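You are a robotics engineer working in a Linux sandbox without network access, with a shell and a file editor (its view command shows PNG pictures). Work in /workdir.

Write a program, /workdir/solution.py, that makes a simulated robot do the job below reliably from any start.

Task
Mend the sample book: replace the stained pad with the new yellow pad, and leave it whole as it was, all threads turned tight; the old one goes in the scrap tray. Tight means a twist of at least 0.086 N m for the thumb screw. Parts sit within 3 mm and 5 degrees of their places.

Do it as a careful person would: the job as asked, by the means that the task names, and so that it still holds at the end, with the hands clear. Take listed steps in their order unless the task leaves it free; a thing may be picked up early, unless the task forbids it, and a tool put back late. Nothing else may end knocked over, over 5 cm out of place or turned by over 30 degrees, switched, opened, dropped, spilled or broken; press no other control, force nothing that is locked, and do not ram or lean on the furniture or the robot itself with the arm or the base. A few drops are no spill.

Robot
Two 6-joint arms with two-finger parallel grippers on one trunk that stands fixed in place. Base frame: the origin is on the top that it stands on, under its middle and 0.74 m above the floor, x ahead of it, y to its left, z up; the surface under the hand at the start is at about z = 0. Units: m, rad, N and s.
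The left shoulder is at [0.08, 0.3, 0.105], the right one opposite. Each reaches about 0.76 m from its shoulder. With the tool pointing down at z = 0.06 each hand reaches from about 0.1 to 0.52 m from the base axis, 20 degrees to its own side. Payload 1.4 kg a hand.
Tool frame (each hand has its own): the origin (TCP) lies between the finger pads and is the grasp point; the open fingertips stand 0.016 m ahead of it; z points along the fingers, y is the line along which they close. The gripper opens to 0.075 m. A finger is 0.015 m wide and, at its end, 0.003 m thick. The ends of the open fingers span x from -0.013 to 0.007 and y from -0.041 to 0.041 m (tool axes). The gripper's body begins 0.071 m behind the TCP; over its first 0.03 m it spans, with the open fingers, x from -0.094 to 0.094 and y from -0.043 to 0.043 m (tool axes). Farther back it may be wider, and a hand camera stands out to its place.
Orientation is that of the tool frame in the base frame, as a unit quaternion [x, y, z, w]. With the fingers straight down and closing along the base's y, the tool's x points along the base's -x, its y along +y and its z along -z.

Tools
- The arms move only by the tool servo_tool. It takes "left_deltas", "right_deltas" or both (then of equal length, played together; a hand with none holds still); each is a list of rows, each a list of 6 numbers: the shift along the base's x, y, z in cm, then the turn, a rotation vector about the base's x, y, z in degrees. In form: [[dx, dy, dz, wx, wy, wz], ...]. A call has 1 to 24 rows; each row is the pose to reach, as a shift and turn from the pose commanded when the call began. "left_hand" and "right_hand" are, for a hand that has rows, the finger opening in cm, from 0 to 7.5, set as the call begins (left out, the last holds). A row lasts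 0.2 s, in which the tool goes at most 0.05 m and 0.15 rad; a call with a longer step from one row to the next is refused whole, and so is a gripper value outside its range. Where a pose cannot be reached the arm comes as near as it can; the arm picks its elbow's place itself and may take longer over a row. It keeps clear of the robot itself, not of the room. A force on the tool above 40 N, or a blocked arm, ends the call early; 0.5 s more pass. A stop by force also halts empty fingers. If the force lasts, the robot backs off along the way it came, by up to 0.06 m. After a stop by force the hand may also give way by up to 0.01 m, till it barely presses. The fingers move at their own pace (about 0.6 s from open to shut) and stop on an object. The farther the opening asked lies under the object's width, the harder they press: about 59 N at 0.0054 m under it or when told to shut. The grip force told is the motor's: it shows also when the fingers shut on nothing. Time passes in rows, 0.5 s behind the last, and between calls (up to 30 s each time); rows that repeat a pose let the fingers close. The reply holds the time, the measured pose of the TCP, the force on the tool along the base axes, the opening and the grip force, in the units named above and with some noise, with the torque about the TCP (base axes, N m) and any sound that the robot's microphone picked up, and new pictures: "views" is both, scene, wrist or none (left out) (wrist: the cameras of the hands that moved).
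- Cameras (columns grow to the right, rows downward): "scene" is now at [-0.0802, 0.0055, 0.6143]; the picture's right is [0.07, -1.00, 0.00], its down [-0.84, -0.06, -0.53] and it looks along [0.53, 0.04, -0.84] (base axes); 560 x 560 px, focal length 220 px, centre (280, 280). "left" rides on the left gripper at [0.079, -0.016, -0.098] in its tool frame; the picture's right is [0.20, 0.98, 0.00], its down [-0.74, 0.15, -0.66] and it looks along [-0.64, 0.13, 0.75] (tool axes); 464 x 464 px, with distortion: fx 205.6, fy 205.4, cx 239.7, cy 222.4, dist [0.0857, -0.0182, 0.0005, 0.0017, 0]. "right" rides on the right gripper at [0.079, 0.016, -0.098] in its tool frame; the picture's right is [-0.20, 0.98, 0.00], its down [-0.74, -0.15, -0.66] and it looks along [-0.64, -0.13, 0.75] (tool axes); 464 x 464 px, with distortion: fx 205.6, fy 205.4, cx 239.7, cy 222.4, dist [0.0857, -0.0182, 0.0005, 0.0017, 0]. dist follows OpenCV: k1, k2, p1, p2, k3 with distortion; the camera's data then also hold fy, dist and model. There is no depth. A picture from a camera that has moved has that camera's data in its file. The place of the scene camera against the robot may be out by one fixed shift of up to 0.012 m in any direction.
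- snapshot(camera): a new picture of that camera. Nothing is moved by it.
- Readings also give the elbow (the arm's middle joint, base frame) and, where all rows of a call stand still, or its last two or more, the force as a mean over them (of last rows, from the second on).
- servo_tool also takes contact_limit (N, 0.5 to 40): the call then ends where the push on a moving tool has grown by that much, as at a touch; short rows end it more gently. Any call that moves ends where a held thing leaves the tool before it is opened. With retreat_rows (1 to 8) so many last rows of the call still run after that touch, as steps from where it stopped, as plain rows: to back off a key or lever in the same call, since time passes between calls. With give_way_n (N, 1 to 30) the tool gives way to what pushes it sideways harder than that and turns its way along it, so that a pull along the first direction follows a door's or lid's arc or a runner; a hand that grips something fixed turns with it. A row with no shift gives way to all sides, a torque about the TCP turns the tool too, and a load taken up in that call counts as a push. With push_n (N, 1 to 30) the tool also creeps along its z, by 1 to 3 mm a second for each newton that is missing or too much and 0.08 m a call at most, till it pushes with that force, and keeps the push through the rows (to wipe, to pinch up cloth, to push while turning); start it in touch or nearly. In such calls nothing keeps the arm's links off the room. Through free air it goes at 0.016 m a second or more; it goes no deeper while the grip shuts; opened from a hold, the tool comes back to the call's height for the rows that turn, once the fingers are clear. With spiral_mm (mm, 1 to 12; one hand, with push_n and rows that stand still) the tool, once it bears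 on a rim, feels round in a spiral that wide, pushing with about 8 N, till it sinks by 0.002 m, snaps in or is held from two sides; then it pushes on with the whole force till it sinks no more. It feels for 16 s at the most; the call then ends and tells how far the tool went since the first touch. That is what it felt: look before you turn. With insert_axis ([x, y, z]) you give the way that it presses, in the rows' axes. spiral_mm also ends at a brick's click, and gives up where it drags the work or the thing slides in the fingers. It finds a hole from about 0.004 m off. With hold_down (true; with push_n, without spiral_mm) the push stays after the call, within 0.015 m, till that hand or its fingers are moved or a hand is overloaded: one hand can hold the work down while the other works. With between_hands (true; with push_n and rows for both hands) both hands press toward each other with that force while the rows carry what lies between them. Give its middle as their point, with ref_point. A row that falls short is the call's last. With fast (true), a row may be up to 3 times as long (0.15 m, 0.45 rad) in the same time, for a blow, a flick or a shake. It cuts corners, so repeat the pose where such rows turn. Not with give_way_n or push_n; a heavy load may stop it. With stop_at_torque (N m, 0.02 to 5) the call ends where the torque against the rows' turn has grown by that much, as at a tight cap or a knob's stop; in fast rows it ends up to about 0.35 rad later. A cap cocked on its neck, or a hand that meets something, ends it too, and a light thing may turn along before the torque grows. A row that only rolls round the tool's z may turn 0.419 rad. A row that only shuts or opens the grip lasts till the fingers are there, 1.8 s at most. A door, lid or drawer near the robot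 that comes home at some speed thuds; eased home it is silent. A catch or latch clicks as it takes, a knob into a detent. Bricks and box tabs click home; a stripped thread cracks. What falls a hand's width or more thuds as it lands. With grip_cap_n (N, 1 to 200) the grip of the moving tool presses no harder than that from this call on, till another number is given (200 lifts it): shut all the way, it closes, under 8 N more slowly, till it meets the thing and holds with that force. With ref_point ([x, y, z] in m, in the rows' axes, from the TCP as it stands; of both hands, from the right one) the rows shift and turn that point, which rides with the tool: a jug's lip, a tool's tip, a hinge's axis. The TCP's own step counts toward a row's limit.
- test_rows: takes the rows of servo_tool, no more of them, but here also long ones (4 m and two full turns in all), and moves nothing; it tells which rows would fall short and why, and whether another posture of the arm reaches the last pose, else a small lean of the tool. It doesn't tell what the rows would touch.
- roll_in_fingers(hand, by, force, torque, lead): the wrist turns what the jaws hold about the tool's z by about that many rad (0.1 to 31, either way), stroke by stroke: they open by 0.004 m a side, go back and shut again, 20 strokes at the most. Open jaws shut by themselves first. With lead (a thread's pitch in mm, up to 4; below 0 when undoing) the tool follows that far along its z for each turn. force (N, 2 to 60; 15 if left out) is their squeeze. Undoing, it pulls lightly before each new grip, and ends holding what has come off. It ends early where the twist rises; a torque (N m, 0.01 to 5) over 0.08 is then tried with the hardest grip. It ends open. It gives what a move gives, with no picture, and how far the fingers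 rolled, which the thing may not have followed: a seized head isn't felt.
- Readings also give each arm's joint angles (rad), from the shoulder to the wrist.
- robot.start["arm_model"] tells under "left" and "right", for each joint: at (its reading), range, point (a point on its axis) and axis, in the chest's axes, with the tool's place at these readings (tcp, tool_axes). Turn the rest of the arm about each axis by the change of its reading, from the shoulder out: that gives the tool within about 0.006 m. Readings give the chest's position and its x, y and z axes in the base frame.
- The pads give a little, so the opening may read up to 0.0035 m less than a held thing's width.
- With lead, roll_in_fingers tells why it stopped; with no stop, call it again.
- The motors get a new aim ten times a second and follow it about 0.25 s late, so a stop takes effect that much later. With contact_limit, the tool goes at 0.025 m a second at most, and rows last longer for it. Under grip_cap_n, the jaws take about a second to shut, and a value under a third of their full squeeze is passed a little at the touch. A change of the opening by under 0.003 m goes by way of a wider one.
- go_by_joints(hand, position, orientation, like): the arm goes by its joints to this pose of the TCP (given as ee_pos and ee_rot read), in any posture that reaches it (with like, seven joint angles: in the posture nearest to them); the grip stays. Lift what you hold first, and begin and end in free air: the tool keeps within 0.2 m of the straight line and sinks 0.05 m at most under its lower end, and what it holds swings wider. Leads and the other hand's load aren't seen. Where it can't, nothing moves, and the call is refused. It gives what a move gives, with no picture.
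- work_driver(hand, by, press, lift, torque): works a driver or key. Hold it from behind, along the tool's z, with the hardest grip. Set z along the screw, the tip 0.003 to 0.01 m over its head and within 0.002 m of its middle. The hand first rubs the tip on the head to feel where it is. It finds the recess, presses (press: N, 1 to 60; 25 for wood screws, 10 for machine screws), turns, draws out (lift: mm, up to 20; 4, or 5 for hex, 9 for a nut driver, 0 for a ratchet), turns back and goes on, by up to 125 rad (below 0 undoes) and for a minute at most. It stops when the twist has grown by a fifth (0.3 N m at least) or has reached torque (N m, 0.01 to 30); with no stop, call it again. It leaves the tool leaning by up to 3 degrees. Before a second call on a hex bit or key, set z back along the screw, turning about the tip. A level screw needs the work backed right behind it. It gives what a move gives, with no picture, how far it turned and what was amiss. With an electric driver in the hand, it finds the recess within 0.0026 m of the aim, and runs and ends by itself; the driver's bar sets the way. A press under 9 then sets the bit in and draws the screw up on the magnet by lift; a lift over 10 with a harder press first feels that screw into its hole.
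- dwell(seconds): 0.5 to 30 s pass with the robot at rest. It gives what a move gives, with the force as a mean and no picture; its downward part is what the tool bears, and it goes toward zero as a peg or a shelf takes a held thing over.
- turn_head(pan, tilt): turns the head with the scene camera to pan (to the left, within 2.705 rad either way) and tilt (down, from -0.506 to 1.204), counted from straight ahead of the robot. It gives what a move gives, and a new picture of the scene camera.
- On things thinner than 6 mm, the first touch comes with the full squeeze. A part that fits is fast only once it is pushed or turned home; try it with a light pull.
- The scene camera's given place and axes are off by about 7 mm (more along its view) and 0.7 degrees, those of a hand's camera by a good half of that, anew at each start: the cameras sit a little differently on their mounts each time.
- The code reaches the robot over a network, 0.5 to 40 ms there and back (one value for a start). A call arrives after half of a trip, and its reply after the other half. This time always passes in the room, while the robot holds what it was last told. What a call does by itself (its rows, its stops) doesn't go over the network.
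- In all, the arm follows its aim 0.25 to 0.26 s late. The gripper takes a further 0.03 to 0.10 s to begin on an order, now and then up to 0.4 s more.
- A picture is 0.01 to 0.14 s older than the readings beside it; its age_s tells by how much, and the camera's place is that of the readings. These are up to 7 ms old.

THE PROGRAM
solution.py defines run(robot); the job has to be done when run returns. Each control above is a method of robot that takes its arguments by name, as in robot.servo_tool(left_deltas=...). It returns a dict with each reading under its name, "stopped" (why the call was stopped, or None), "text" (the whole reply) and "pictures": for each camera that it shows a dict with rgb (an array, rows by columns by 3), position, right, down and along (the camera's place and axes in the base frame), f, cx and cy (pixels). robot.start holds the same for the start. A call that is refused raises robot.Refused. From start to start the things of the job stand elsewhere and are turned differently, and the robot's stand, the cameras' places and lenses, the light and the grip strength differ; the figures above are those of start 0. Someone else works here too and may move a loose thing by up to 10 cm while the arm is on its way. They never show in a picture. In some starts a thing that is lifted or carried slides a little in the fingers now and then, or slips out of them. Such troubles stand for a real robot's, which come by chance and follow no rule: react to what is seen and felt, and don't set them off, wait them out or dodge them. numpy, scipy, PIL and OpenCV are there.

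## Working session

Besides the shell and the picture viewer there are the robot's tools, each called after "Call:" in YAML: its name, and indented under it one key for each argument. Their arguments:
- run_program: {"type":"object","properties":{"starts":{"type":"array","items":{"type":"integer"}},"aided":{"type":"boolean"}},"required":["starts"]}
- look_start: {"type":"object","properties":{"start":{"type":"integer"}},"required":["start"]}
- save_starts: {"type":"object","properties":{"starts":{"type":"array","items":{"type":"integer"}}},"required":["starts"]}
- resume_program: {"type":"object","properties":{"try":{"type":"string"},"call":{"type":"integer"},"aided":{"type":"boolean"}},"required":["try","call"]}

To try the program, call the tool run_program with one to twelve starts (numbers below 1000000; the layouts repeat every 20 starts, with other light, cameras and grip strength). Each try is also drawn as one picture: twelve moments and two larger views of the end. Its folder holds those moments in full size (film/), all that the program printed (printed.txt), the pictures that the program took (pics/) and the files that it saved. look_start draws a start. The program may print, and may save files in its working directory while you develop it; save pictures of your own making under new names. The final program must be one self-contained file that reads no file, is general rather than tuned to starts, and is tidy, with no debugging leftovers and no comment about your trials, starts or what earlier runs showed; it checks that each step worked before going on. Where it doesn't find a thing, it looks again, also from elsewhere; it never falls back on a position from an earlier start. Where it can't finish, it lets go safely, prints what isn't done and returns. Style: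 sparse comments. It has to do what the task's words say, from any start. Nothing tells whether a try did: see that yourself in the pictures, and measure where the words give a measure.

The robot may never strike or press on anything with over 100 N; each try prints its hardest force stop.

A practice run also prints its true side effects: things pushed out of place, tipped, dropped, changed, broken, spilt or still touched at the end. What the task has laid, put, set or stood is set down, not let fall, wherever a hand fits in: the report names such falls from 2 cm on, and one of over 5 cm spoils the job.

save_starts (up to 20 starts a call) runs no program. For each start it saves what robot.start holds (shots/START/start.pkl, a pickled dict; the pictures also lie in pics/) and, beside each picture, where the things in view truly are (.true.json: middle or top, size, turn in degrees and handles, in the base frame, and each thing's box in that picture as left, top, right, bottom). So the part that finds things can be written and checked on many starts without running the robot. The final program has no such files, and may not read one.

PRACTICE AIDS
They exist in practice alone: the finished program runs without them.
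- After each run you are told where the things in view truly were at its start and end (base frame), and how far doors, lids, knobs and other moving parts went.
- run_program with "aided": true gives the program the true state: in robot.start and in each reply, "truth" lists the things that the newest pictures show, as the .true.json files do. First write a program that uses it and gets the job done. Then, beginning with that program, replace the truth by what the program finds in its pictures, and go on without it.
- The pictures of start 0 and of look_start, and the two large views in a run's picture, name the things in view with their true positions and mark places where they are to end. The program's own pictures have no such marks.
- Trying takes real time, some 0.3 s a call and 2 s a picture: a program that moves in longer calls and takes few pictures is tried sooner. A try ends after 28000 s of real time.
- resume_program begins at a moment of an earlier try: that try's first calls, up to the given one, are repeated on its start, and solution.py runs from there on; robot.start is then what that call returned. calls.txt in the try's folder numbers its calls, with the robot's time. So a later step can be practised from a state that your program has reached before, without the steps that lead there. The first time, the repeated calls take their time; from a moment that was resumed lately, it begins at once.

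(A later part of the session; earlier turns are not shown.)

```bash
cd /workdir && cat src/e_world.py src/f_job.py
```

```text
from d_arm import *
# ---------------------------------------------------------------- keeping track

STILL = spread([0.2, 0.2, 0], [0, 0, 0.12])
JOSTLED = spread([0.7, 0.7, 0], [0, 0, 0.4])
SHIFTED = spread([3, 3, 0], [0, 0, 3])
ASKEW = spread([2, 2, 3], [3, 3, 2])
SUNK = spread([0.2, 0.2, 3], [1, 1, 0])


class World:
    def __init__(self, robot):
        self.robot, self.luck = robot, np.random.default_rng(0)
        self.board, self.book = make_board(), make_book()
        self.old, self.new = make_pad('stained pad', at(0, 0, GREEN_TOP)), make_pad('new pad', at(*RESTS[0], REST_TOP))
        self.cover, self.tray = make_cover(at(0, 0, PAD_TOP)), make_tray(at(-55, -225, BOARD_TOP))
        self.screws = [make_screw(f'{side} thumb screw', at(x, y, COVER_TOP))
                       for side, (x, y) in zip(('left', 'right'), POSTS)]
        self.things = [self.old, self.new, self.cover, self.tray, *self.screws]
        self.bodies = [self.board, self.book, *self.things]
        for thing in (self.old, self.cover, *self.screws):
            self.seat(thing, thing.pose)
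        self.base, self.jostled = np.eye(4), True
        self.arms = [Arm(self, 'left'), Arm(self, 'right')]
        self.left, self.right = self.arms

    def call(self, control, **arguments):
        reply = getattr(self.robot, control)(**arguments)
        if 'left_ee_pos' in reply:
            for arm in self.arms:
                arm.read(reply)
                if arm.held:
                    arm.held.pose = arm.tool @ arm.grip
        return reply

    def find_board(self):
        picture = self.robot.start['pictures']['scene']
        for pan, dip in ((0, 1), (0.4, 0.9), (-0.4, 0.9), (None, None)):
            view = View(picture)
            found = sweep(view, [], self.bodies, [at(310, 0, 0, a * DEG) for a in range(-20, 21, 4)], grid(130, 250, 6))
            if found:
                view.pose = inv(found[0][1]) @ view.told
                fit(view, spread(np.array([12, 12, 7]), np.array([0.7, 0.7, 3])), self.bodies, self.bodies)
                if self.board.seen > 0.45:
                    where, eye = view.told @ inv(view.pose), view.told[:3, 3]
                    ray = where[:3, 3] - eye
                    self.base = inv(frame(rot(UP * heading(where)), eye - ray * eye[2] / ray[2]))
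                    return
            if pan is not None:
                picture = self.call('turn_head', pan=pan, tilt=dip)['pictures']['scene']
        raise Trouble('the work board was not found')

    def calibrate(self, arm, picture):
        """Adds a picture of the empty fingers to those from which the camera's mount is found."""
        view = View(picture)
        arm.shots.append((view, arm.opening))
        arm.finger_mount, share = find_mount(arm.shots, inv(arm.told) @ view.told)
        return share

    def seat(self, thing, pose):
        """Notes that a thing sits on the book's posts, at this pose in the book."""
        thing.holder, thing.seat, thing.pose = self.book, pose, self.book.pose @ pose

    def look(self, arm, loose=None, empty=False):
        """Takes a picture with the hand's camera and updates the arm, its load, the book and the loose things.

        loose gives the covariance of each body that may be off its place; empty also finds the camera's mount."""
        picture = self.call('snapshot', camera=arm.name)['pictures'][arm.name]
        if empty:
            self.calibrate(arm, picture)
        view = View(picture)
        view.pose, G = arm.camera()
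        cov, wider = (G @ c @ G.T + 1e-10 * np.eye(6) for c in (arm.cov, arm.unsettled()))
        hand = make_hand(arm.tool, arm.opening, 1.2)
        hands = [hand] + [make_hand(other.tool, other.opening, 8) for other in self.arms if other is not arm]
        self.book.cov = JOSTLED if self.jostled else STILL
        for thing in self.things:
            thing.cov = JOSTLED
            if thing.holder is self.book:
                thing.pose, thing.cov = self.book.pose @ thing.seat, STILL
        riding = [hand]
        if arm.held:
            arm.held.pose = arm.tool @ arm.grip
            arm.held.cov = spread(arm.held.slip[:3], arm.held.slip[3:], arm.tool[:3, :3])
            riding.append(arm.held)
        for body, doubt in (loose or {}).items():
            body.cov = doubt
        doubt = 2.5 * np.sqrt(np.trace(cov[3:, 3:]) / 3 + np.trace(cov[:3, :3]) / 0.12)
        swing = min(doubt, 0.2) if doubt > 0.035 else 0
        ways = [(0, cov, 0, NEAR), (1, cov, swing, WIDE), (4, wider, 0, FAR)]
        if best_fit(view, self.bodies + hands, self.bodies, riding, ways) == 2:
            arm.cov = arm.unsettled()
        arm.learn(view.pose, view.cov)
        if arm.held:
            arm.grip = arm.mount @ inv(view.pose) @ arm.held.pose
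        self.jostled = False
        return view
from e_world import *
# ---------------------------------------------------------------- the job

CLEAR = 92 * MM             # height of the TCP at which the empty fingers pass over everything
CARRY = 54 * MM             # height of the underside of a carried thing
HOLD = 21.5 * MM            # of the TCP over the collar of a gripped screw
HOVER = 3 * MM              # over the mouth of a hole, while aiming
PITCH, THREAD = 0.7 * MM, 6
SQUEEZE = 26                # N; the fingers slip on a screw's head at about 0.011 N m for each newton
TIGHT = 0.12                # N m over the wrist's own friction
ROUGH, FINE = (1.2, 1.2, 2, 2, 2, 4), (0.3, 0.3, 1.5, 1.5, 1.5, 0.2)


def within(A, B, tolerance):
    return (np.abs(gap(A, B)) < np.array(tolerance) * np.repeat([MM, DEG], 3)).all()


def screw_grip(screw, yaw):
    return frame(pointing(yaw), screw.pose[:3, 3] + UP * HOLD)


def flat_grip(side, lean, low):
    """The tool in the frame of a pad or cover, gripping across it with the fingertips low over its underside."""
    R = pointing(side * np.pi / 2, lean)
    tips = np.array([[5 * MM, 0, TIP], [-8 * MM, 0, TIP]]) @ R.T
    return frame(R, [0, -(R @ [-3 * MM, 0, 12 * MM])[1], low - tips[:, 2].min()])


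def align(a, b):
    """The smallest rotation that takes the direction a to b."""
    axis = np.cross(a, b)
    return rot(axis / (np.linalg.norm(axis) + 1e-12) * np.arctan2(np.linalg.norm(axis), np.dot(a, b)))


class Job(World):
    def travel(self, arm, T, height=CLEAR, **options):
        """Goes up to this height, across, and down to T."""
        arm.rise(height - 3 * MM - arm.tool[2, 3], 0.01)
        arm.glide(raised(T, max(height - T[2, 3], 0)), 0.025, **options)
        if T[2, 3] < height:
            arm.glide(T, 0.01)

    def withdraw(self, arm):
        if not arm.away:
            home = carry(self.base, np.array([0.27, arm.side * 0.35, 0.13]))
            self.travel(arm, frame(pointing(heading(self.base)), home), 0.105)
            arm.away = True

    def use(self, arm):
        """Clears the way for this arm."""
        self.withdraw(self.right if arm is self.left else self.left)
        arm.away = False
        return arm

    def begin(self, arm):
        """Finds the mount of the hand's camera and the arm's errors, on the way to the book."""
        self.use(arm)
        self.calibrate(arm, self.robot.start['pictures'][arm.name])
        self.look(arm)
        for x, y, z, yaw in ((0, 190, 120, 20), (-20, 130, 110, 70), (0, 90, 110, 30)):
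            arm.glide(frame(pointing(-arm.side * yaw * DEG), np.array([x, arm.side * y, z]) * MM))
            self.look(arm, empty=True)

    # ------------------------------------------------------------ gripping

    def close_on(self, arm, thing, pose, tolerance, loose=None):
        """Brings the open fingers to pose(), which may change with each look, and shuts them on the thing."""
        for _ in range(4):
            self.look(arm, loose)
            if within(pose(), arm.tool, 1.5 * np.array(tolerance)):
                break
            if arm.trim(pose(), tolerance) and tolerance is ROUGH:
                break
        arm.fingers(0, grip_cap_n=SQUEEZE)
        self.jostled = thing.holder is self.book
        if not -3.5 * MM < arm.opening - thing.width < 1.5 * MM:
            raise Trouble(f'the {thing.name} is not between the fingers')

    def hold(self, arm, thing):
        """Notes that the thing now rides in the fingers, which have centred it."""
        grip, middle = inv(arm.tool) @ thing.pose, UP * thing.height / 2
        if thing in self.screws:
            R = align(grip[:3, 2], grip[:3, 2] * [1, 0, 1]) @ grip[:3, :3]
        else:
            R = align(grip[:3, 0], grip[:3, 0] * [0, 1, 0]) @ grip[:3, :3]
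        arm.held, arm.grip, thing.holder = thing, frame(R, carry(grip, middle) * [1, 0, 1] - R @ middle), None

    def let_go(self, arm, room=12 * MM):
        if arm.held:
            arm.play([arm.q])
        arm.fingers(arm.opening + room)
        arm.held = None

    def insert(self, arm, goal, depth, tolerance):
        """Lowers the held thing to goal(), over the last depth of which it runs in a hole or on the posts."""
        thing = arm.held
        ends = np.array([(0, 0, -SHANK)] if thing in self.screws else [(x, y, 0) for x, y in POSTS]) * MM
        key = frame(p=ends.mean(0))
        height = lambda: (carry(thing.pose, ends) - carry(goal(), ends))[:, 2].max()
        for attempt in range(12):
            shift = np.r_[np.cos(2.4 * attempt), np.sin(2.4 * attempt), 0] * 0.4 * MM * np.sqrt(max(attempt - 1, 0))
            for _ in range(5):
                self.look(arm)
                tool, J, _ = arm.model(arm.q)
                way = (lever((thing.pose @ key)[:3, 3] - tool[:3, 3]) @ J)[:3, 1]
                above = frame(p=shift + UP * depth + way / way[2] * HOVER) @ goal() @ key
                if within(above, thing.pose @ key, 1.3 * np.array(tolerance)):
                    break
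                if not within(above, thing.pose @ key, (4, 4, 4, 4, 4, 20)):
                    arm.glide(raised(above, MM) @ inv(arm.grip @ key), 0.004)
                arm.trim(above, tolerance, arm.grip @ key)
            self.debug('above', thing, goal())
            if not within(above, thing.pose @ key, (4, 4, 4, 5, 5, 20)):
                break
            arm.press(height() - depth + min(depth, 4 * MM) + 3 * MM)
            self.jostled = True
            self.debug('pressed', thing, goal())
            if height() < depth - MM:
                if height() > 2 * MM:
                    arm.glide(raised(goal(), -2 * MM) @ inv(arm.grip), 0.002)
                self.look(arm)
                self.debug('down', thing, goal())
                if height() < min(depth / 2, 2.5 * MM):
                    return
            arm.rise(depth + HOVER - height(), 0.003)
            self.jostled = True
        raise Trouble(f'the {thing.name} would not go into place')

    # ------------------------------------------------------------ screws

    def swing_room(self, arm, post):
        """The yaws between which the hand can turn about a post."""
        top = at(*post, COVER_TOP + 5)[:3, 3] + UP * HOLD
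        yaws = arm.bearing(top) + np.arange(-100, 101, 10) * DEG
        good = np.r_[0, [arm.margin(frame(pointing(yaw), top)) > 0.04 for yaw in yaws], 0]
        runs = np.flatnonzero(np.diff(good)).reshape(-1, 2)
        if not len(runs):
            return 0., 0.
        first, last = runs[np.diff(runs).argmax()]
        return yaws[first], yaws[last - 1]

    def arm_for(self, post):
        return self.use(max(self.arms, key=lambda arm: np.diff(self.swing_room(arm, post))[0] + 0.15 * arm.side))

    def swing(self, arm, centre, start, end, rise, step):
        """Turns the hand about the upright through centre."""
        path = [arm.q]
        for t in np.linspace(0, 1, int(abs(end - start) / step) + 3)[1:]:
            path.append(arm.eased(frame(pointing(start + t * (end - start)), centre + UP * rise * t), path[-1], 0.02))
        arm.follow(path[1:], fast=True)
        arm.bias += 0.25 * (path[-1] - arm.q).clip(-0.015, 0.015) * (arm.opening > 0.03)

    def regrip(self, arm, screw, yaw, tolerance=ROUGH):
        """Swings the open hand round the screw to this yaw and grips it."""
        now = arm.bearing(screw.pose[:3, 3])
        now += (heading(arm.tool) - now) % (2 * np.pi) - np.pi
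        if arm.opening < 0.03:
            self.let_go(arm, 16 * MM)
        self.swing(arm, screw.pose[:3, 3] + UP * (HOLD + 2 * MM), now, yaw, -2 * MM, 0.3)
        self.close_on(arm, screw, lambda: screw_grip(screw, yaw), tolerance)

    def turn(self, arm, screw, start, end):
        rise = PITCH * (end - start) / (2 * np.pi)
        self.swing(arm, screw.pose[:3, 3] + UP * (HOLD - MM), start, end, rise, 0.22)
        height = np.clip(screw.seat[2, 3] + rise - COVER_TOP * MM, 0, PITCH * THREAD)
        self.seat(screw, raised(screw.seat, COVER_TOP * MM + height - screw.seat[2, 3]))

    def unscrew(self, arm, screw, post):
        """Turns the screw out, and ends holding it clear of the cover."""
        low, high = self.swing_room(arm, post)
        self.travel(arm, raised(screw_grip(screw, low), 22 * MM), opening=0.04)
        self.look(arm)
        arm.glide(screw_grip(screw, low), 0.008)
        # the strokes without a test end short of the thread's end, so the screw is never left loose in the post
        safe = 2 * np.pi * (THREAD - (screw.seat[2, 3] - COVER_TOP * MM) / PITCH) - 30 * DEG
        count = int(np.ceil(safe / (high - low)))
        for _ in range(count):
            self.regrip(arm, screw, low)
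            self.turn(arm, screw, low, low + safe / count)
        for _ in range(int(2 * np.pi * THREAD / (high - low))):
            self.regrip(arm, screw, low, (0.6, 0.6, 1.5, 1.5, 1.5, 4))
            self.turn(arm, screw, low, high)
            if self.comes_out(arm, screw):
                return
        raise Trouble(f'the {screw.name} would not come out')

    def comes_out(self, arm, screw):
        """Lifts the gripped screw a little and sees whether the book stays down; if not, lowers it again."""
        self.look(arm)
        self.hold(arm, screw)
        book, start = self.book.pose, arm.tool
        arm.rise(3.8 * MM)
        self.look(arm, {self.book: ASKEW})
        follows = carry(self.book.pose, screw.seat[:3, 3])[2] - screw.seat[2, 3]
        lift = arm.tool[2, 3] - start[2, 3]
        self.debug(f'lifted {lift * 1000:.1f} follows {follows * 1000:.1f}', screw, book)
        self.book.pose = book
        if lift > 2 * MM and follows < 0.4 * lift:
            return True
        arm.press(lift + 2 * MM)
        self.let_go(arm, 16 * MM)
        self.seat(screw, screw.seat)
        return False

    def parking_grip(self, arm, point):
        """The tool for a screw that stands at point: turned to reach well, and leaning no more than it must."""
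        above = point + UP * (HOLD + (SHANK + 5) * MM)
        yaws = arm.bearing(point) + np.arange(60, 111, 5) * DEG
        for lean in np.arange(0, 13, 2) * DEG:
            outward = rot(rot(UP * arm.bearing(point)) @ [0, -lean, 0])
            margin, yaw = max((arm.margin(frame(outward @ pointing(yaw), above)), yaw) for yaw in yaws)
            if margin > 0.08:
                break
        return frame(outward @ pointing(yaw), point + outward @ UP * HOLD)

    def convey(self, arm, above):
        """Carries the held screw over the book's edge to the pose above."""
        screw, height = arm.held, CARRY + SHANK * MM
        arm.rise(min(height - screw.pose[2, 3], 12 * MM))
        R = max(screw.pose, above, key=lambda pose: pose[0, 3])[:3, :3]
        way = frame(R, (screw.pose[:3, 3] + above[:3, 3]) / 2 * [1, 1, 0] + UP * height)
        arm.glide(way @ inv(arm.grip), 0.015)
        arm.glide(above @ inv(arm.grip), 0.01)

    def park(self, arm, screw, hole):
        mouth = at(*hole, BLOCK_TOP)[:3, 3]
        R = (self.parking_grip(arm, mouth) @ arm.grip)[:3, :3]
        goal = frame(R, mouth + R @ UP * SHANK * MM * 0.7 * [1, 1, 0])
        self.convey(arm, raised(goal, (SHANK + 6) * MM))
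        self.insert(arm, lambda: goal, SHANK * MM, (0.5, 0.5, 1.5, 3, 3, 10))
        self.let_go(arm, 16 * MM)
        screw.pose = at(*hole, BLOCK_TOP)
        arm.rise(15 * MM)
        self.look(arm, {screw: ASKEW})
        self.debug('parked', screw, at(*hole, BLOCK_TOP))

    def take_out(self, screw, post, hole):
        arm = self.arm_for(post)
        self.unscrew(arm, screw, post)
        self.save('out' + screw.name[0])
        self.park(arm, screw, hole)

    def pick_screw(self, arm, screw):
        self.travel(arm, raised(self.parking_grip(arm, screw.pose[:3, 3]), 12 * MM), opening=0.04)
        self.look(arm, {screw: SHIFTED})
        first = self.parking_grip(arm, screw.pose[:3, 3])
        arm.glide(first, 0.005)
        self.close_on(arm, screw, lambda: frame(first[:3, :3], screw.pose[:3, 3] - first[:3, 2] * HOLD),
                      (0.6, 0.6, 1, 1.5, 1.5, 4))
        self.look(arm)
        self.debug('gripped', screw, np.eye(4))
        self.hold(arm, screw)

    def screw_in(self, screw, post):
        """Takes a parked screw to its post and turns it tight."""
        arm = self.arm_for(post)
        low, high = self.swing_room(arm, post)
        self.pick_screw(arm, screw)
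        seat = at(*post, COVER_TOP + PITCH * THREAD / MM, high - heading(frame(pointing(0.)) @ arm.grip))
        self.convey(arm, raised(self.book.pose @ seat, 10 * MM))
        self.save('over' + screw.name[0])
        self.insert(arm, lambda: self.book.pose @ seat, (POST_TOP + SHANK) * MM - seat[2, 3], (0.3, 0.3, 1.5, 1.5, 1.5, 5))
        self.save('in' + screw.name[0])
        arm.held = None
        self.seat(screw, seat)
        self.tighten(arm, screw, low, high)

    def tighten(self, arm, screw, low, high):
        """Runs the gripped screw down in long strokes, then in short ones until the wrist feels it tight."""
        free = 2 * np.pi * THREAD - 40 * DEG
        count = int(np.ceil(free / (high - low)))
        twists = []
        for _ in range(count):
            self.turn(arm, screw, high, high - free / count)
            twists.append(arm.twist)
            self.debug(f'twist {arm.twist}', screw, self.book.pose)
            self.regrip(arm, screw, high)
        yaw, felt = high, 0
        for _ in range(24):
            if yaw - 40 * DEG < low:
                yaw = high
                self.regrip(arm, screw, yaw)
            self.turn(arm, screw, yaw, yaw - 40 * DEG)
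            yaw -= 40 * DEG
            felt = felt + 1 if arm.twist > np.median(twists) + TIGHT else 0
            self.debug(f'short twist {arm.twist}', screw, self.book.pose)
            if felt == 2:
                break
        self.let_go(arm, 16 * MM)
        arm.rise(15 * MM)
        self.look(arm, {screw: SUNK})
        self.debug('tight', screw, self.book.pose)
        if felt < 2:
            raise Trouble(f'the {screw.name} did not turn tight')

    # ------------------------------------------------------------ pads and cover

    def plan_grip(self, arm, thing, goal):
        low = 3 * MM if thing is not self.cover else max(-3 * MM, (BOARD_TOP + 0.7) * MM - thing.pose[2, 3])
        for lean in np.arange(0, 28, 3) * DEG:
            for side in (-arm.side, arm.side):
                grip = flat_grip(side, lean, low)
                if all(arm.margin(raised(pose, height) @ grip) > 0.08
                       for pose in (thing.pose, goal) for height in (0, CARRY + 3 * MM - pose[2, 3])):
                    return grip
        raise Trouble(f'the {arm.name} hand has no grip on the {thing.name}')

    def pick(self, arm, thing, goal):
        """Grips a pad or the cover so that it can be taken to goal, and lifts it."""
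        loose = None if thing.holder else {thing: SHIFTED}
        grip = self.plan_grip(self.use(arm), thing, goal)
        self.travel(arm, raised(thing.pose @ grip, 22 * MM), opening=0.075)
        self.look(arm, loose)
        self.debug('found', thing, np.eye(4))
        if thing.seen < 0.3:
            raise Trouble(f'the {thing.name} is not in its place')
        arm.glide(thing.pose @ grip, 0.006)
        self.close_on(arm, thing, lambda: thing.pose @ grip, (0.7, 1.5, 0.9, 1.5, 1, 0.7), loose)
        self.look(arm, loose)
        self.hold(arm, thing)
        arm.rise(CARRY - thing.pose[2, 3], 0.003)
        self.jostled = True
        self.look(arm)
        self.debug('lifted', thing, np.eye(4))

    def bring(self, arm, goal, gap_left):
        """Carries the held thing level to gap_left over goal."""
        arm.glide(raised(goal, CARRY - goal[2, 3]) @ inv(arm.grip), 0.02)
        if goal[2, 3] + gap_left < CARRY - 8 * MM:
            self.look(arm)
            arm.glide(raised(goal, gap_left) @ inv(arm.grip), 0.006)

    def set_down(self, arm, thing, goal):
        self.pick(arm, thing, goal)
        self.bring(arm, goal, 8 * MM)
        self.look(arm)
        arm.trim(raised(goal, 6 * MM), (1.5, 1.5, 3, 1, 1, 1), arm.grip)
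        arm.glide(raised(goal, -2.5 * MM) @ inv(arm.grip), 0.002)
        self.look(arm)
        self.debug('down', thing, goal)
        self.let_go(arm, 10 * MM)
        arm.rise(25 * MM)
        self.look(arm, {thing: ASKEW})
        self.debug('set', thing, goal)
        thing.pose = at(*thing.pose[:2, 3] / MM, goal[2, 3] / MM, heading(thing.pose))

    def stack(self, arm, thing, height):
        """Threads a pad or the cover on the posts, down to this height."""
        seat, depth = at(0, 0, height), (POST_TOP - height) * MM
        self.pick(arm, thing, self.book.pose @ seat)
        self.bring(arm, self.book.pose @ seat, depth + HOVER)
        self.save('over' + thing.name[0])
        self.insert(arm, lambda: self.book.pose @ seat, depth, FINE)
        self.let_go(arm)
        self.seat(thing, seat)
        arm.rise(20 * MM)
        self.look(arm, {thing: ASKEW})
        self.debug('stacked', thing, self.book.pose @ seat)
```

```bash
cd /workdir && cat flow.py dev.py util.py; cat tmp/s.py tmp/e.py tmp/v.py tmp/r.py replay.py
```

```text
from dev import *
from f_job import *
def flow(w, first=None, last=None):
    L, R = w.arms
    def begun(): w.find_board(); w.begin(R); w.begin(L)
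    steps = [('begun', begun), ('parkedl', lambda: w.take_out(w.screws[0], POSTS[0], PARKING[0])), ('parkedr', lambda: w.take_out(w.screws[1], POSTS[1], PARKING[1])),
             ('cover', lambda: w.set_down(L, w.cover, at(*RESTS[1], REST_TOP))), ('old', lambda: w.set_down(R, w.old, raised(w.tray.pose, 4 * MM))),
             ('stacked', lambda: w.stack(L, w.new, GREEN_TOP)), ('covered', lambda: w.stack(L, w.cover, PAD_TOP)),
             ('tightl', lambda: w.screw_in(w.screws[0], POSTS[0])), ('tightr', lambda: w.screw_in(w.screws[1], POSTS[1])), ('done', lambda: [w.withdraw(a) for a in w.arms])]
    names = [n for n, _ in steps]
    for n, f in steps[names.index(first) + 1 if first else 0:names.index(last) + 1 if last else None]:
        f(); w.save(n)
"""development wrapper: logs calls, fits and checkpoints"""
import sys, os, pickle, time
sys.path.insert(0, '/workdir'); sys.path.insert(0, '/workdir/src')
from util import *
class Rec:
    def __init__(s, robot):
        s._r = robot; s.start = robot.start; s.Refused = robot.Refused; s.n = 0; s.truth = robot.start.get('truth'); s.t = 0
        s.log = []; s.looks = []
    def __getattr__(s, name):
        if name.startswith('_'): raise AttributeError(name)
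        def f(**kw):
            r = getattr(s._r, name)(**kw); s.n += 1; s.t = r.get('time_s', s.t)
            if r.get('truth'): s.truth = r['truth']
            s.log.append((s.n, name, kw, {k: v for k, v in r.items() if k != 'pictures'}))
            return r
        return f
def note(*a):
    with open('notes.txt', 'a') as f: print(*a, file=f)
def extra(r):
    return [l for l in r['text'].split('\n') if not any(l.startswith(p) for p in ('time_s', 'left_', 'right_', 'chest', 'head pan'))]
def mixin(Base):
    class Dev(Base):
        def look(self, arm, *a, **kw):
            before = arm.tool; pre = [(b.pose, b.holder and b.holder.name) for b in self.bodies]; cam, G = arm.camera(); cc = G @ arm.cov @ G.T
            v = super().look(arm, *a, **kw); R = self.robot
            R.looks.append(dict(n=R.n, arm=arm.name, png=cv2.imencode('.png', v.rgb.astype(np.uint8))[1], f=v.f, centre=v.centre, dist=v.dist, cam0=cam, cov=cc, cam=v.pose, mount=arm.mount, finger_mount=arm.finger_mount, slack=arm.slack, error=arm.error, merits=v.merits,
                                tool=arm.tool, opening=arm.opening, held=arm.held and arm.held.name, pre=pre, post=[(b.name, b.pose, b.cov, b.shown, b.seen) for b in self.bodies],
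                                truth=[self.true(b) for b in self.bodies] if self.origin is not None else None))
            os.makedirs('fit', exist_ok=True)
            cv2.imwrite(f'fit/{R.n:04d}.jpg', draw(v)[:680, :, ::-1], [1, 90])
            w = [b for b in self.bodies if b.cov is not None or b in (self.board, self.book)]
            note(R.n, 'look', arm.name[0], (arm.tool[:3, 3] * 1000).round(1), 'jump', (gap(arm.tool, before) * U).round(1), 'book', (gap(self.book.pose, np.eye(4)) * U)[[0, 1, 2, 5]].round(1), 'w%d' % np.argmax(v.merits), ' '.join('%s:%d/%.2f' % (b.name[:4], b.shown, b.seen) for b in w if b.shown))
            return v
        def true(self, body):
            """true pose numbers in the board frame"""
            T = self.robot.truth or []
            name = {'new pad': 'yellow pad', 'cover': 'titled cover', 'book': 'back cover', 'work board': 'grey work board'}.get(body.name, 'thumb screw' if 'screw' in body.name else body.name)
            c = [t for t in T if t['name'] == name and 'centre' in t]
            if not c: return None
            t = min(c, key=lambda t: np.linalg.norm(np.array(t['centre']) - self.origin - body.pose[:3, 3]))
            return ((np.array(t['centre']) - self.origin) * 1000).round().astype(int).tolist(), t['yaw'] + 90, t['tilt']
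        def tell(self, body):
            mid = body.pose @ [0, 0, .0025 if 'screw' in body.name else body.height / 2, 1]
            note(self.robot.n, body.name, 'est', mid[:3] * 1000, (Rotation.from_matrix(body.pose[:3, :3]).as_rotvec() * U[3:]).round(1), 'true', self.true(body))
        def debug(self, tag, thing, goal):
            note(self.robot.n, tag, gap(thing.pose, goal) * U, 'true', self.true(thing))
        def save(self, tag):
            R = self.robot; self.ncalls = R.n; self.robot = None; shots = [a.shots for a in self.arms]
            for a in self.arms: a.shots = []
            cls = self.__class__; self.__class__ = Base
            pickle.dump(self, open(f'state_{tag}.pkl', 'wb'))
            self.__class__ = cls; self.robot = R
            for a, s in zip(self.arms, shots): a.shots = s
            note(R.n, 'CHECKPOINT', tag, 't=%.0f' % R.t)
    return Dev
from scipy.spatial.transform import Rotation
from a_geometry import gap
def begin(Base, robot, state=None):
    R = Rec(robot); Dev = mixin(Base)
    if state:
        w = pickle.load(open(state, 'rb')); w.__class__ = Dev; w.robot = R; R.n = getattr(w, 'ncalls', 190)
    else:
        pickle.dump(R.start, open('start.pkl', 'wb')); w = Dev(R)
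        w.origin = np.array([t for t in R.truth if t['name'] == 'back cover'][0]['centre']) * [1, 1, 0] if R.truth else None
    return w
def end(w):
    pickle.dump(w.robot.log, open('log.pkl', 'wb')); pickle.dump(w.robot.looks, open('looks.pkl', 'wb'))
def guarded(w, f):
    import traceback; t0 = time.time()
    try: f()
    except Exception as e: note(traceback.format_exc()); print('FAILED', repr(e)[:150])
    note('real', round(time.time() - t0), 'sim', w.robot.t); end(w)
def resume(Base, robot, *specs):
    """specs: (run, start, tag); takes the one whose time matches"""
    import re
    def t(s): return [float(l.split('t=')[1]) for l in open(rundir(*s[:2]) + '/notes.txt') if f'CHECKPOINT {s[2]} ' in l][-1]
    s = min(specs, key=lambda s: abs(t(s) - robot.start['time_s']))
    w = begin(Base, robot, rundir(*s[:2]) + f'/state_{s[2]}.pkl'); note('resumed', s)
    return w, s[2]
import pickle, cv2, numpy as np, glob, sys
sys.path.insert(0,'/workdir/src')
np.set_printoptions(precision=2,suppress=True,linewidth=170)
U=np.repeat([1000,180/np.pi],3)
def rundir(run,start='*'): return glob.glob(f'/workdir/runs/{run:03d}_*start{start}')[0]
def load(run,start='*'): return pickle.load(open(rundir(run,start)+'/log.pkl','rb'))
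def mont(ims, n, path='/workdir/tmp/a.png', s=1.0):
    ims=[cv2.resize(i,None,fx=s,fy=s,interpolation=cv2.INTER_CUBIC if s>1 else cv2.INTER_AREA) if s!=1 else i for i in ims]
    h=max(i.shape[0] for i in ims); w=max(i.shape[1] for i in ims)
    ims=[np.pad(i,((0,h-i.shape[0]),(0,w-i.shape[1]),(0,0))) for i in ims]
    while len(ims)%n: ims.append(np.zeros_like(ims[0]))
    cv2.imwrite(path,np.vstack([np.hstack(ims[i:i+n]) for i in range(0,len(ims),n)])[...,::-1])
def draw(view, z=2):
    E=view.edges
    im = cv2.resize(view.rgb.astype(np.uint8), None, fx=z, fy=z, interpolation=cv2.INTER_CUBIC)
    for uv, f in zip(view.pixel(E['X']), E['found']):
        cv2.circle(im, tuple(np.round(((uv + .5) * z - .5) * 16).astype(int)), 12, (0, 255, 0) if f else (255, 0, 255), -1, cv2.LINE_AA, 4)
    return im
import sys,re,glob
run=int(sys.argv[1])
for d in sorted(glob.glob(f'/workdir/runs/{run:03d}_*'),key=lambda s:int(s.split('start')[-1])):
    row=[]; na=0; last=0
    for l in open(d+'/notes.txt'):
        if ' above ' in l: na+=1
        m=re.match(r'(\d+) CHECKPOINT (\w+)',l)
        if m:
            row.append(f'{m[2]}:{int(m[1])-last}'+(f'/{na}' if na else '')); na=0; last=int(m[1])
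    print(d.split('start')[-1].rjust(3),' '.join(row), f'+{na}' if na else '')
import sys; sys.path.insert(0,'/workdir')
from off import *
import collections
run=int(sys.argv[1]); H=dict(zip(range(8),[0,0,4.5,4.5,2,0,2.5,2.5])); C=collections.defaultdict(list)
for d in sorted(glob.glob(f'/workdir/runs/{run:03d}_*'),key=lambda s:int(s.split('start')[-1])):
    st=int(d.split('start')[-1]); LK=pickle.load(open(d+'/looks.pkl','rb')); prev=None; per=collections.defaultdict(list)
    for L in LK[8:]:
        names=[p[0] for p in L['post']]; tb=L['truth'][0]
        if not tb: continue
        off=np.array(tb[0])-[25,0,12]
        near=np.linalg.norm(L['tool'][:2,3])<.07
        if L['truth'][1] and near: per['book '+L['arm'][0]+' '+(L['held'] or '-')[-5:]].append(L['post'][1][1][:3,3]*1000-(np.array(L['truth'][1][0])-off)*[1,1,0])
        if L['held']:
            i=names.index(L['held']); t=L['truth'][i]
            if not t: continue
            true=np.array(t[0])-off; e=(L['post'][i][1]@[0,0,H[i]*MM,1])[:3]*1000-true
            per[L['held'][-5:]+' '+L['arm'][0]+(' book' if near else ' away')].append(e)
            rel=(inv(L['tool'])@np.r_[true*MM,1])[:3]*1000
            if prev and prev[0]==L['held'] and np.linalg.norm(rel-prev[1])>2.2: print(st,L['n'],'slide',L['held'],(rel-prev[1]).round(1),'tilt',t[2],'est err',e.round(1),'seen %.2f'%L['post'][i][4])
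            prev=(L['held'],rel)
        else: prev=None
    for k,v in per.items(): C[k].append(np.mean(v,0))
for k in sorted(C): v=np.array(C[k]); print(k.ljust(16),len(v),'mean',np.median(v,0),'sd',v.std(0))
import sys; sys.path.insert(0,'/workdir')
from off import *
ims=[]
for a in sys.argv[1:]:
    run,start,n=map(int,a.split(':'))
    LK=looks(run,start); L=min(LK,key=lambda L:abs(L['n']-n)); v=mkview(L); bs=scene(L)
    X=L['tool'][:3,3]*1000-[0,0,18]
    b=[b for b in bs if b.name==L['held']] or [min(bs[6:],key=lambda b:np.linalg.norm(b.pose[:3,3]*1000-X))]
    ims.append(wire(v,b,X,44,5)); print(L['n'],L['held'],(inv(L['tool'])@b[0].pose)[:3,3]*1000,L['truth'][bs.index(b[0])],b[0].pose[:3,3]*1000)
mont(ims,4)
import sys; sys.path.insert(0,'/workdir')
from replay import *
from multiprocessing import Pool
def f(a): return replay(*a)[0]
if __name__=='__main__':
    t=time.time(); runs=[(int(x.split(':')[0]),int(x.split(':')[1])) for x in sys.argv[1:]]
    with Pool(2) as p: outs=p.map(f,runs)
    for r,o in zip(runs,outs): print(r); report(o)
    pickle.dump(dict(zip(runs,outs)),open('/workdir/tmp/outs.pkl','wb')); print(time.time()-t)
"""re-runs the estimator on a recorded run; compares held things with the truth"""
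from off import *
import time
class Fake: pass
def replay(run,start,upto=9999,show=None,quiet=False):
    LK={L['n']:L for L in looks(run,start)}; log=load(run,start)
    r=Fake(); 
    try: r.start=pickle.load(open(rundir(run,start)+'/start.pkl','rb'))
    except FileNotFoundError: r.start=pickle.load(open(f'/workdir/shots/{start}/start.pkl','rb'))
    w=World(r); w.base=pickle.load(open(rundir(run,start)+'/state_begun.pkl','rb')).base
    out=[]; views={}; byname={b.name:b for b in w.bodies}; last=None
    for n,name,kw,rep in log:
        if n>upto: break
        if 'left_ee_pos' in rep:
            for a in w.arms: a.read(rep)
        if n not in LK: continue
        L=LK[n]; a=getattr(w,L['arm']); a.finger_mount=L.get('finger_mount',L['mount'])
        if 'slack' in L: a.slack=L['slack']
        v=mkview(L); pic=dict(rgb=v.rgb,f=v.f[0],fy=v.f[1],cx=v.centre[0]+.5,cy=v.centre[1]+.5,dist=v.dist,right=[1,0,0],down=[0,1,0],along=[0,0,1],position=[0,0,0])
        w.call=lambda *x,**k: dict(pictures={a.name:pic})
        loose={}
        for i,(b,(pose,holder),post) in enumerate(zip(w.bodies,L['pre'],L['post'])):
            if i==0: continue
            if b.name==L['held']:
                if a.held is not b:
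                    if last['post'][i][2] is None: b.pose=last['post'][i][1]
                    Job.hold(w,a,b); tool=a.tool
                    a.grip=inv(last_tool)@b.pose; g=a.grip; b.pose=tool@g; Job.hold(w,a,b)
                continue
            if a.held is b: a.held=None; b.pose=pose
            if i>1:
                if holder:
                    bk=L['pre'][1][0]; p=inv(bk)@pose
                    w.seat(b,at(*(POSTS[i-6] if i>5 else (0,0)),p[2,3]/MM if i>5 else (43 if i==4 else 34)))
                else:
                    b.holder=None
                    if last is None or np.abs(pose-last['post'][i][1]).max()>1e-9: b.pose=pose
            if post[2] is not None and post[2][0,0]>(0.8*MM)**2 or (post[2] is not None and i>1 and not holder): loose[b]=post[2]
        w.jostled=L['post'][1][2][0,0]>(0.3*MM)**2
        before=a.tool; bk=w.book.pose; v=w.look(a,loose); last=L; last_tool=a.tool
        res=dict(error=a.error.copy(),n=n,arm=a.name,tool=a.tool,jump=gap(a.tool,before)*U,old=gap(a.tool,L['tool'])*U,seen={b.name:(b.shown,b.seen) for b in w.bodies if b.cov is not None or b is w.board},merits=v.merits,sd=np.sqrt(np.diag(v.cov))*U,book=gap(w.book.pose,np.eye(4))*U,tbook=L['truth'][1])
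        if a.held:
            i=w.bodies.index(a.held); t=L['truth'][i]; b=a.held
            if t:
                f=lambda P:(P@[0,0,.0025 if 'screw' in b.name else b.height/2,1])[:3]*1000-t[0]
                res.update(held=b.name,err=f(b.pose),olderr=f(L['post'][i][1]))
        if w.book in loose: w.book.pose=bk
        out.append(res)
        if show and n in show: views[n]=draw(v)
    return out,views
def report(out,each=False):
    for nm in sorted({o['held'] for o in out if 'held' in o}):
        e=np.array([o['err'] for o in out if o.get('held')==nm]); e0=np.array([o['olderr'] for o in out if o.get('held')==nm])
        print('%-18s n=%2d'%(nm,len(e)),'mean',e.mean(0),'rms',np.sqrt((e**2).mean(0)),'| old rms',np.sqrt((e0**2).mean(0)))
    for arm in ('left','right'):
        e=[o['error'] for o in out if o['arm']==arm][-1]; print(arm,'foot',e[FOOTING]*U,'sag',e[SAG],'bl',e[BACKLASH]*1000,'mount',e[MOUNT]*U)
    print('ways',np.bincount([np.argmax(o['merits']) for o in out]))
    j=np.array([o['jump'] for o in out[10:]]); print('jump rms',np.sqrt((j**2).mean(0)),'max',np.abs(j).max(0))
```

```bash
cd /workdir && cat off.py && python tmp/s.py 17 && grep -n "" runs/017_start13/notes.txt | tail -60 | cut -c1-200
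```

```text
"""offline tools on recorded looks"""
import sys; sys.path.insert(0,'/workdir')
from util import *
from f_job import *
def looks(run,start): return pickle.load(open(rundir(run,start)+'/looks.pkl','rb'))
def mkview(L,key='cam'):
    T=L[key]
    v=View(dict(rgb=cv2.imdecode(L['png'],1),f=L['f'][0],fy=L['f'][1],cx=L['centre'][0]+.5,cy=L['centre'][1]+.5,dist=L['dist'],right=T[:3,0],down=T[:3,1],along=T[:3,2],position=T[:3,3]))
    return v
def scene(L):
    bs=[make_board(),make_book(),make_pad('stained pad',np.eye(4)),make_pad('new pad',np.eye(4)),make_cover(np.eye(4)),make_tray(np.eye(4)),make_screw('left thumb screw',np.eye(4)),make_screw('right thumb screw',np.eye(4))]
    for b,p in zip(bs,L['post']): b.pose=p[1]; b.cov=p[2]
    return bs
def wire(v,bodies,X,half,z,col=(0,255,255)):
    c=v.pixel(np.array(X)*MM); x0,y0=(c-half).astype(int)
    im=cv2.warpAffine(v.rgb,np.array([[1/z,0,x0+.5/z-.5],[0,1/z,y0+.5/z-.5]]),(2*half*z,2*half*z),flags=cv2.INTER_CUBIC|cv2.WARP_INVERSE_MAP).clip(0,255).astype(np.uint8)
    for b in bodies:
        eye=carry(inv(b.pose),v.pose[:3,3])
        for s in b.solids:
            front=(s.planes[:,:3]@eye+s.planes[:,3]>0)[s.sides].any(1)
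            for e in s.ends[front]:
                n=int(np.linalg.norm(e[1]-e[0])/.0015)+2
                if n>200: continue
                P=v.pixel(carry(b.pose,np.linspace(e[0],e[1],n)))
                for p in ((P-[x0,y0]+.5)*z-.5):
                    if 0<=p[0]<im.shape[1] and 0<=p[1]<im.shape[0]: cv2.circle(im,tuple(np.round(p*16).astype(int)),12,col,-1,cv2.LINE_AA,4)
    return im
  0 begun:16 outl:90 parkedl:27/1 outr:84 parkedr:28/1 cover:33 
  1 begun:16 outl:69 parkedl:22/1 outr:129 parkedr:31/1 cover:37 old:33 overn:16 stacked:26/1 overc:18 covered:43/1 overl:41 inl:101/9 
  2 begun:16 outl:74 parkedl:36/2 outr:108 parkedr:27/1 cover:27 old:32 overn:17 stacked:37/1 overc:16 covered:131/7 overl:34 inl:14/3 
  3 begun:15 outl:83 parkedl:31/1 outr:135 parkedr:27/1 cover:34 old:33 overn:16 stacked:43/1 overc:15 covered:14/1 overl:25 inl:8/1 
  4 begun:16 outl:74 parkedl:24/1 outr:73 parkedr:20/1 cover:29 old:32 overn:17 stacked:19/1 overc:17 covered:15/1 overl:25 inl:10/1 
  5 begun:17 outl:75 parkedl:17/1 outr:79 parkedr:26/1 cover:32 old:43 overn:16 stacked:13/1 overc:16 covered:12/1 overl:32 inl:17/1 
  6 begun:16 outl:111 parkedl:23/1 outr:73 parkedr:25/1 cover:31 old:32 overn:22 stacked:139/7 overc:17 covered:86/7 overl:26 inl:6/1 
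  7 begun:17 outl:75 parkedl:35/1 outr:74 parkedr:32/1 cover:36 old:44 overn:16 stacked:53/4 overc:17 covered:18/1 overl:26 inl:15/1 
 10 begun:15 outl:74 parkedl:27/1 outr:110 parkedr:26/1 cover:29 old:34 overn:15 stacked:39/1 overc:15 covered:33/3 overl:29 inl:8/1 
 11 begun:17 outl:81 parkedl:28/1 outr:74 parkedr:22/1 cover:33 old:34 overn:17 stacked:12/1 
 13 begun:15 outl:88 parkedl:31/1 outr:104 parkedr:25/1 cover:35 old:36 overn:16 stacked:12/1 overc:17 covered:14/1 overl:28 +12
 15 begun:15 outl:78 parkedl:23/1 outr:83 parkedr:21/1 cover:31 old:37 overn:15 stacked:62/1 overc:15 covered:18/1 
163:569 pressed [-0.33 -0.87  5.06  0.24  0.38  0.56] true ([16, 54, 56], -71.0, 1)
164:570 look l [16.1 54.3 78.6] jump [-0.   0.1  0.9 -0.1 -0.1 -0. ] book [ 0.5 -0.1 -0.  -0.3] w1 work:442/0.84 book:173/0.70 stai:79/0.27 cove:81/0.67 scra:73/0.15 left:19/0.05 righ:37/0.46
165:583 look l [16.8 53.8 78.7] jump [-0.2 -0.2 -0.6  0.   0.1 -0.1] book [ 0.6 -0.1 -0.  -0.3] w0 work:447/0.86 book:171/0.71 stai:77/0.30 cove:77/0.68 scra:69/0.14 left:20/0.00 righ:39/0.46
166:596 look l [18.5 54.5 78.8] jump [ 0.6  0.4 -0.2 -0.  -0.   0.2] book [ 0.6 -0.  -0.  -0.3] w1 work:452/0.89 book:171/0.71 stai:78/0.27 cove:78/0.65 scra:73/0.18 left:18/0.00 righ:43/0.37
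167:606 look l [17.4 54.3 78.9] jump [-0.3 -0.   0.1  0.1 -0.  -0.1] book [ 0.6 -0.  -0.  -0.3] w0 work:446/0.85 book:170/0.72 stai:77/0.29 cove:76/0.66 scra:74/0.16 left:19/0.00 righ:39/0.54
168:606 above [ 0.71 -0.77  6.25  0.14  0.23  0.58] true ([18, 54, 57], -71.0, 0)
169:607 pressed [ 0.72 -0.73  5.1   0.25  0.34  0.58] true ([18, 54, 56], -71.0, 0)
170:608 look l [17.5 54.3 78.7] jump [ 0.1  0.   0.9 -0.1 -0.1 -0. ] book [ 0.7  0.  -0.  -0.3] w2 work:447/0.87 book:173/0.70 stai:77/0.34 cove:76/0.63 scra:71/0.14 left:17/0.00 righ:39/0.49
171:621 look l [18.  54.2 78.7] jump [-0.  -0.2 -0.9  0.   0.1  0. ] book [ 0.7  0.  -0.  -0.3] w1 work:452/0.89 book:172/0.70 stai:73/0.38 cove:74/0.70 scra:72/0.17 left:16/0.00 righ:39/0.54
172:634 look l [17.1 55.1 78.8] jump [-0.3 -0.   0.   0.   0.  -0. ] book [ 0.7  0.1 -0.  -0.3] w0 work:448/0.84 book:170/0.72 stai:75/0.31 cove:78/0.64 scra:72/0.15 left:17/0.06 righ:36/0.47
173:634 above [0.17 0.19 6.17 0.69 0.6  1.15] true ([17, 55, 56], -70.0, 1)
174:635 pressed [0.01 0.08 5.15 0.73 0.69 1.15] true ([17, 55, 56], -70.0, 1)
175:636 look l [17.2 55.1 78.7] jump [ 0.2  0.1  0.9 -0.  -0.1  0. ] book [ 0.6  0.1 -0.  -0.4] w0 work:447/0.89 book:171/0.70 stai:73/0.33 cove:76/0.66 scra:72/0.15 left:16/0.00 righ:36/0.53
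176:649 look l [17.7 54.  78.7] jump [ 0.2  0.3 -1.   0.1  0.1 -0. ] book [ 0.7  0.1 -0.  -0.4] w0 work:446/0.88 book:176/0.68 stai:74/0.27 cove:75/0.65 scra:72/0.15 left:17/0.06 righ:39/0.44
177:659 look l [17.3 53.5 79.1] jump [ 0.2  0.  -0.1 -0.1  0.   0.1] book [ 0.6  0.1 -0.  -0.4] w0 work:446/0.86 book:175/0.71 stai:76/0.30 cove:74/0.66 scra:72/0.17 left:17/0.00 righ:38/0.45
178:662 look l [16.5 53.5 79.1] jump [-0.4 -0.3 -0.   0.   0.  -0.1] book [ 0.6  0.  -0.  -0.4] w0 work:443/0.86 book:174/0.72 stai:77/0.31 cove:77/0.65 scra:74/0.14 left:18/0.06 righ:37/0.49
179:662 above [-0.46 -1.43  6.39  0.56  0.78  1.09] true ([16, 53, 57], -70.0, 1)
180:663 pressed [-0.53 -1.38  5.03  0.65  0.88  1.12] true ([17, 53, 56], -70.0, 1)
181:664 look l [16.5 53.4 78.7] jump [ 0.1 -0.1  1.  -0.1 -0.1 -0. ] book [ 0.7 -0.1 -0.  -0.3] w0 work:444/0.89 book:175/0.71 stai:76/0.33 cove:78/0.67 scra:72/0.14 left:16/0.00 righ:37/0.46
182:677 look l [17.7 53.8 78.7] jump [-0.1 -0.1 -0.7  0.1  0.1 -0. ] book [ 0.7 -0.1 -0.  -0.4] w0 work:448/0.88 book:178/0.71 stai:73/0.32 cove:76/0.67 scra:70/0.14 left:19/0.05 righ:40/0.53
183:690 look l [18.8 54.6 78.8] jump [ 0.2  0.3 -0.2  0.   0.   0. ] book [ 0.7 -0.  -0.  -0.4] w0 work:452/0.88 book:172/0.72 stai:74/0.32 cove:73/0.64 scra:69/0.17 left:17/0.00 righ:40/0.45
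184:696 look l [18.4 54.4 78.7] jump [-0.1 -0.   0.  -0.   0.  -0. ] book [ 0.7 -0.  -0.  -0.4] w0 work:452/0.88 book:172/0.70 stai:74/0.30 cove:73/0.66 scra:72/0.18 left:18/0.06 righ:39/0.49
185:709 look l [18.6 54.4 79.2] jump [ 0.  -0.1  0.2 -0.  -0.  -0.1] book [ 0.7 -0.  -0.  -0.4] w2 work:452/0.88 book:172/0.69 stai:73/0.36 cove:74/0.69 scra:72/0.17 left:18/0.06 righ:40/0.47
186:709 above [ 1.65 -0.45  6.53  0.58  0.61  1.36] true ([19, 54, 57], -69.0, 1)
187:710 pressed [ 1.61 -0.45  5.16  0.66  0.71  1.28] true ([19, 54, 56], -69.0, 1)
188:711 look l [18.7 54.5 78.6] jump [ 0.1  0.1  0.8 -0.  -0.1  0. ] book [ 0.7  0.  -0.  -0.4] w0 work:452/0.88 book:171/0.68 stai:74/0.23 cove:72/0.67 scra:72/0.18 left:19/0.00 righ:41/0.41
189:724 look l [17.3 54.6 78.8] jump [ 0.4  0.2 -0.6  0.   0.   0. ] book [ 0.7  0.  -0.  -0.4] w0 work:448/0.87 book:172/0.65 stai:76/0.32 cove:74/0.66 scra:69/0.17 left:17/0.00 righ:38/0.45
190:737 look l [15.  53.6 78.8] jump [-0.1  0.3 -0.   0.1  0.   0.1] book [ 0.7 -0.  -0.  -0.4] w0 work:437/0.86 book:176/0.66 stai:80/0.31 cove:77/0.69 scra:74/0.15 left:17/0.06 righ:34/0.59
191:748 look l [15.9 54.9 78.3] jump [-0.1 -0.1 -0.  -0.1  0.1 -0. ] book [ 0.6  0.  -0.  -0.4] w0 work:443/0.84 book:174/0.66 stai:73/0.29 cove:80/0.64 scra:73/0.18 left:19/0.00 righ:35/0.51
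192:748 above [-0.87 -0.01  5.66  0.53  0.59  1.54] true ([16, 55, 56], -69.0, 0)
193:749 pressed [-1.33  0.57  2.78  0.93  0.93  1.57] true ([16, 55, 54], -69.0, 0)
194:751 look l [15.9 55.1 77.5] jump [ 0.  -0.  -0.5  0.   0.  -0. ] book [ 0.5  0.1 -0.  -0.3] w1 work:442/0.85 book:173/0.72 stai:74/0.31 cove:81/0.64 scra:73/0.16 left:18/0.00 righ:35/0.57
195:755 look l [17.1 53.3 78.7] jump [-0.2 -0.3  0.2  0.  -0.  -0.1] book [ 0.5  0.1 -0.  -0.3] w0 work:441/0.85 book:177/0.70 stai:78/0.28 cove:68/0.76 scra:76/0.17 left:17/0.00 righ:37/0.51
196:755 above [ 0.68 -1.81  6.03  0.22  0.2   0.49] true ([17, 53, 56], -70.0, 0)
197:756 pressed [ 0.65 -1.72  4.77  0.36  0.29  0.46] true ([17, 53, 56], -70.0, 0)
198:758 look l [17.3 53.3 78.7] jump [-0.1  0.1 -0.2  0.   0.   0. ] book [ 0.6  0.1 -0.  -0.3] w0 work:444/0.86 book:172/0.72 stai:79/0.27 cove:67/0.75 scra:72/0.15 left:18/0.06 righ:39/0.54
199:771 look l [17.6 55.5 79. ] jump [ 0.4  0.2  0.3 -0.1  0.   0.1] book [ 0.6  0.1 -0.  -0.3] w0 work:451/0.86 book:170/0.72 stai:76/0.32 cove:75/0.69 scra:71/0.14 left:18/0.00 righ:39/0.38
200:771 above [0.98 0.45 6.29 0.42 0.36 1.07] true ([18, 55, 57], -69.0, 0)
201:772 pressed [0.91 0.6  5.14 0.56 0.47 1.07] true ([18, 55, 56], -69.0, 0)
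202:Traceback (most recent call last):
203:  File "/workdir/dev.py", line 70, in guarded
204:    try: f()
205:         ~^^
206:  File "solution.py", line 5, in <lambda>
207:    guarded(w, lambda: flow(w))
208:                       ~~~~^^^
209:  File "/workdir/flow.py", line 12, in flow
210:    f(); w.save(n)
211:    ~^^
212:  File "/workdir/flow.py", line 9, in <lambda>
213:    ('tightl', lambda: w.screw_in(w.screws[0], POSTS[0])), ('tightr', lambda: w.screw_in(w.screws[1], POSTS[1])), ('done', lambda: [w.withdraw(a) for a in w.arms])]
214:                       ~~~~~~~~~~^^^^^^^^^^^^^^^^^^^^^^^
215:  File "/workdir/src/f_job.py", line 262, in screw_in
216:    self.insert(arm, lambda: self.book.pose @ seat, (POST_TOP + SHANK) * MM - seat[2, 3], (0.3, 0.3, 1.5, 1.5, 1.5, 5))
217:    ~~~~~~~~~~~^^^^^^^^^^^^^^^^^^^^^^^^^^^^^^^^^^^^^^^^^^^^^^^^^^^^^^^^^^^^^^^^^^^^^^^^^^^^^^^^^^^^^^^^^^^^^^^^^^^^^^^^
218:  File "/workdir/src/f_job.py", line 127, in insert
219:    raise Trouble(f'the {thing.name} would not go into place')
220:d_arm.Trouble: the left thumb screw would not go into place
221:
222:real 1291 sim 1034.5
```

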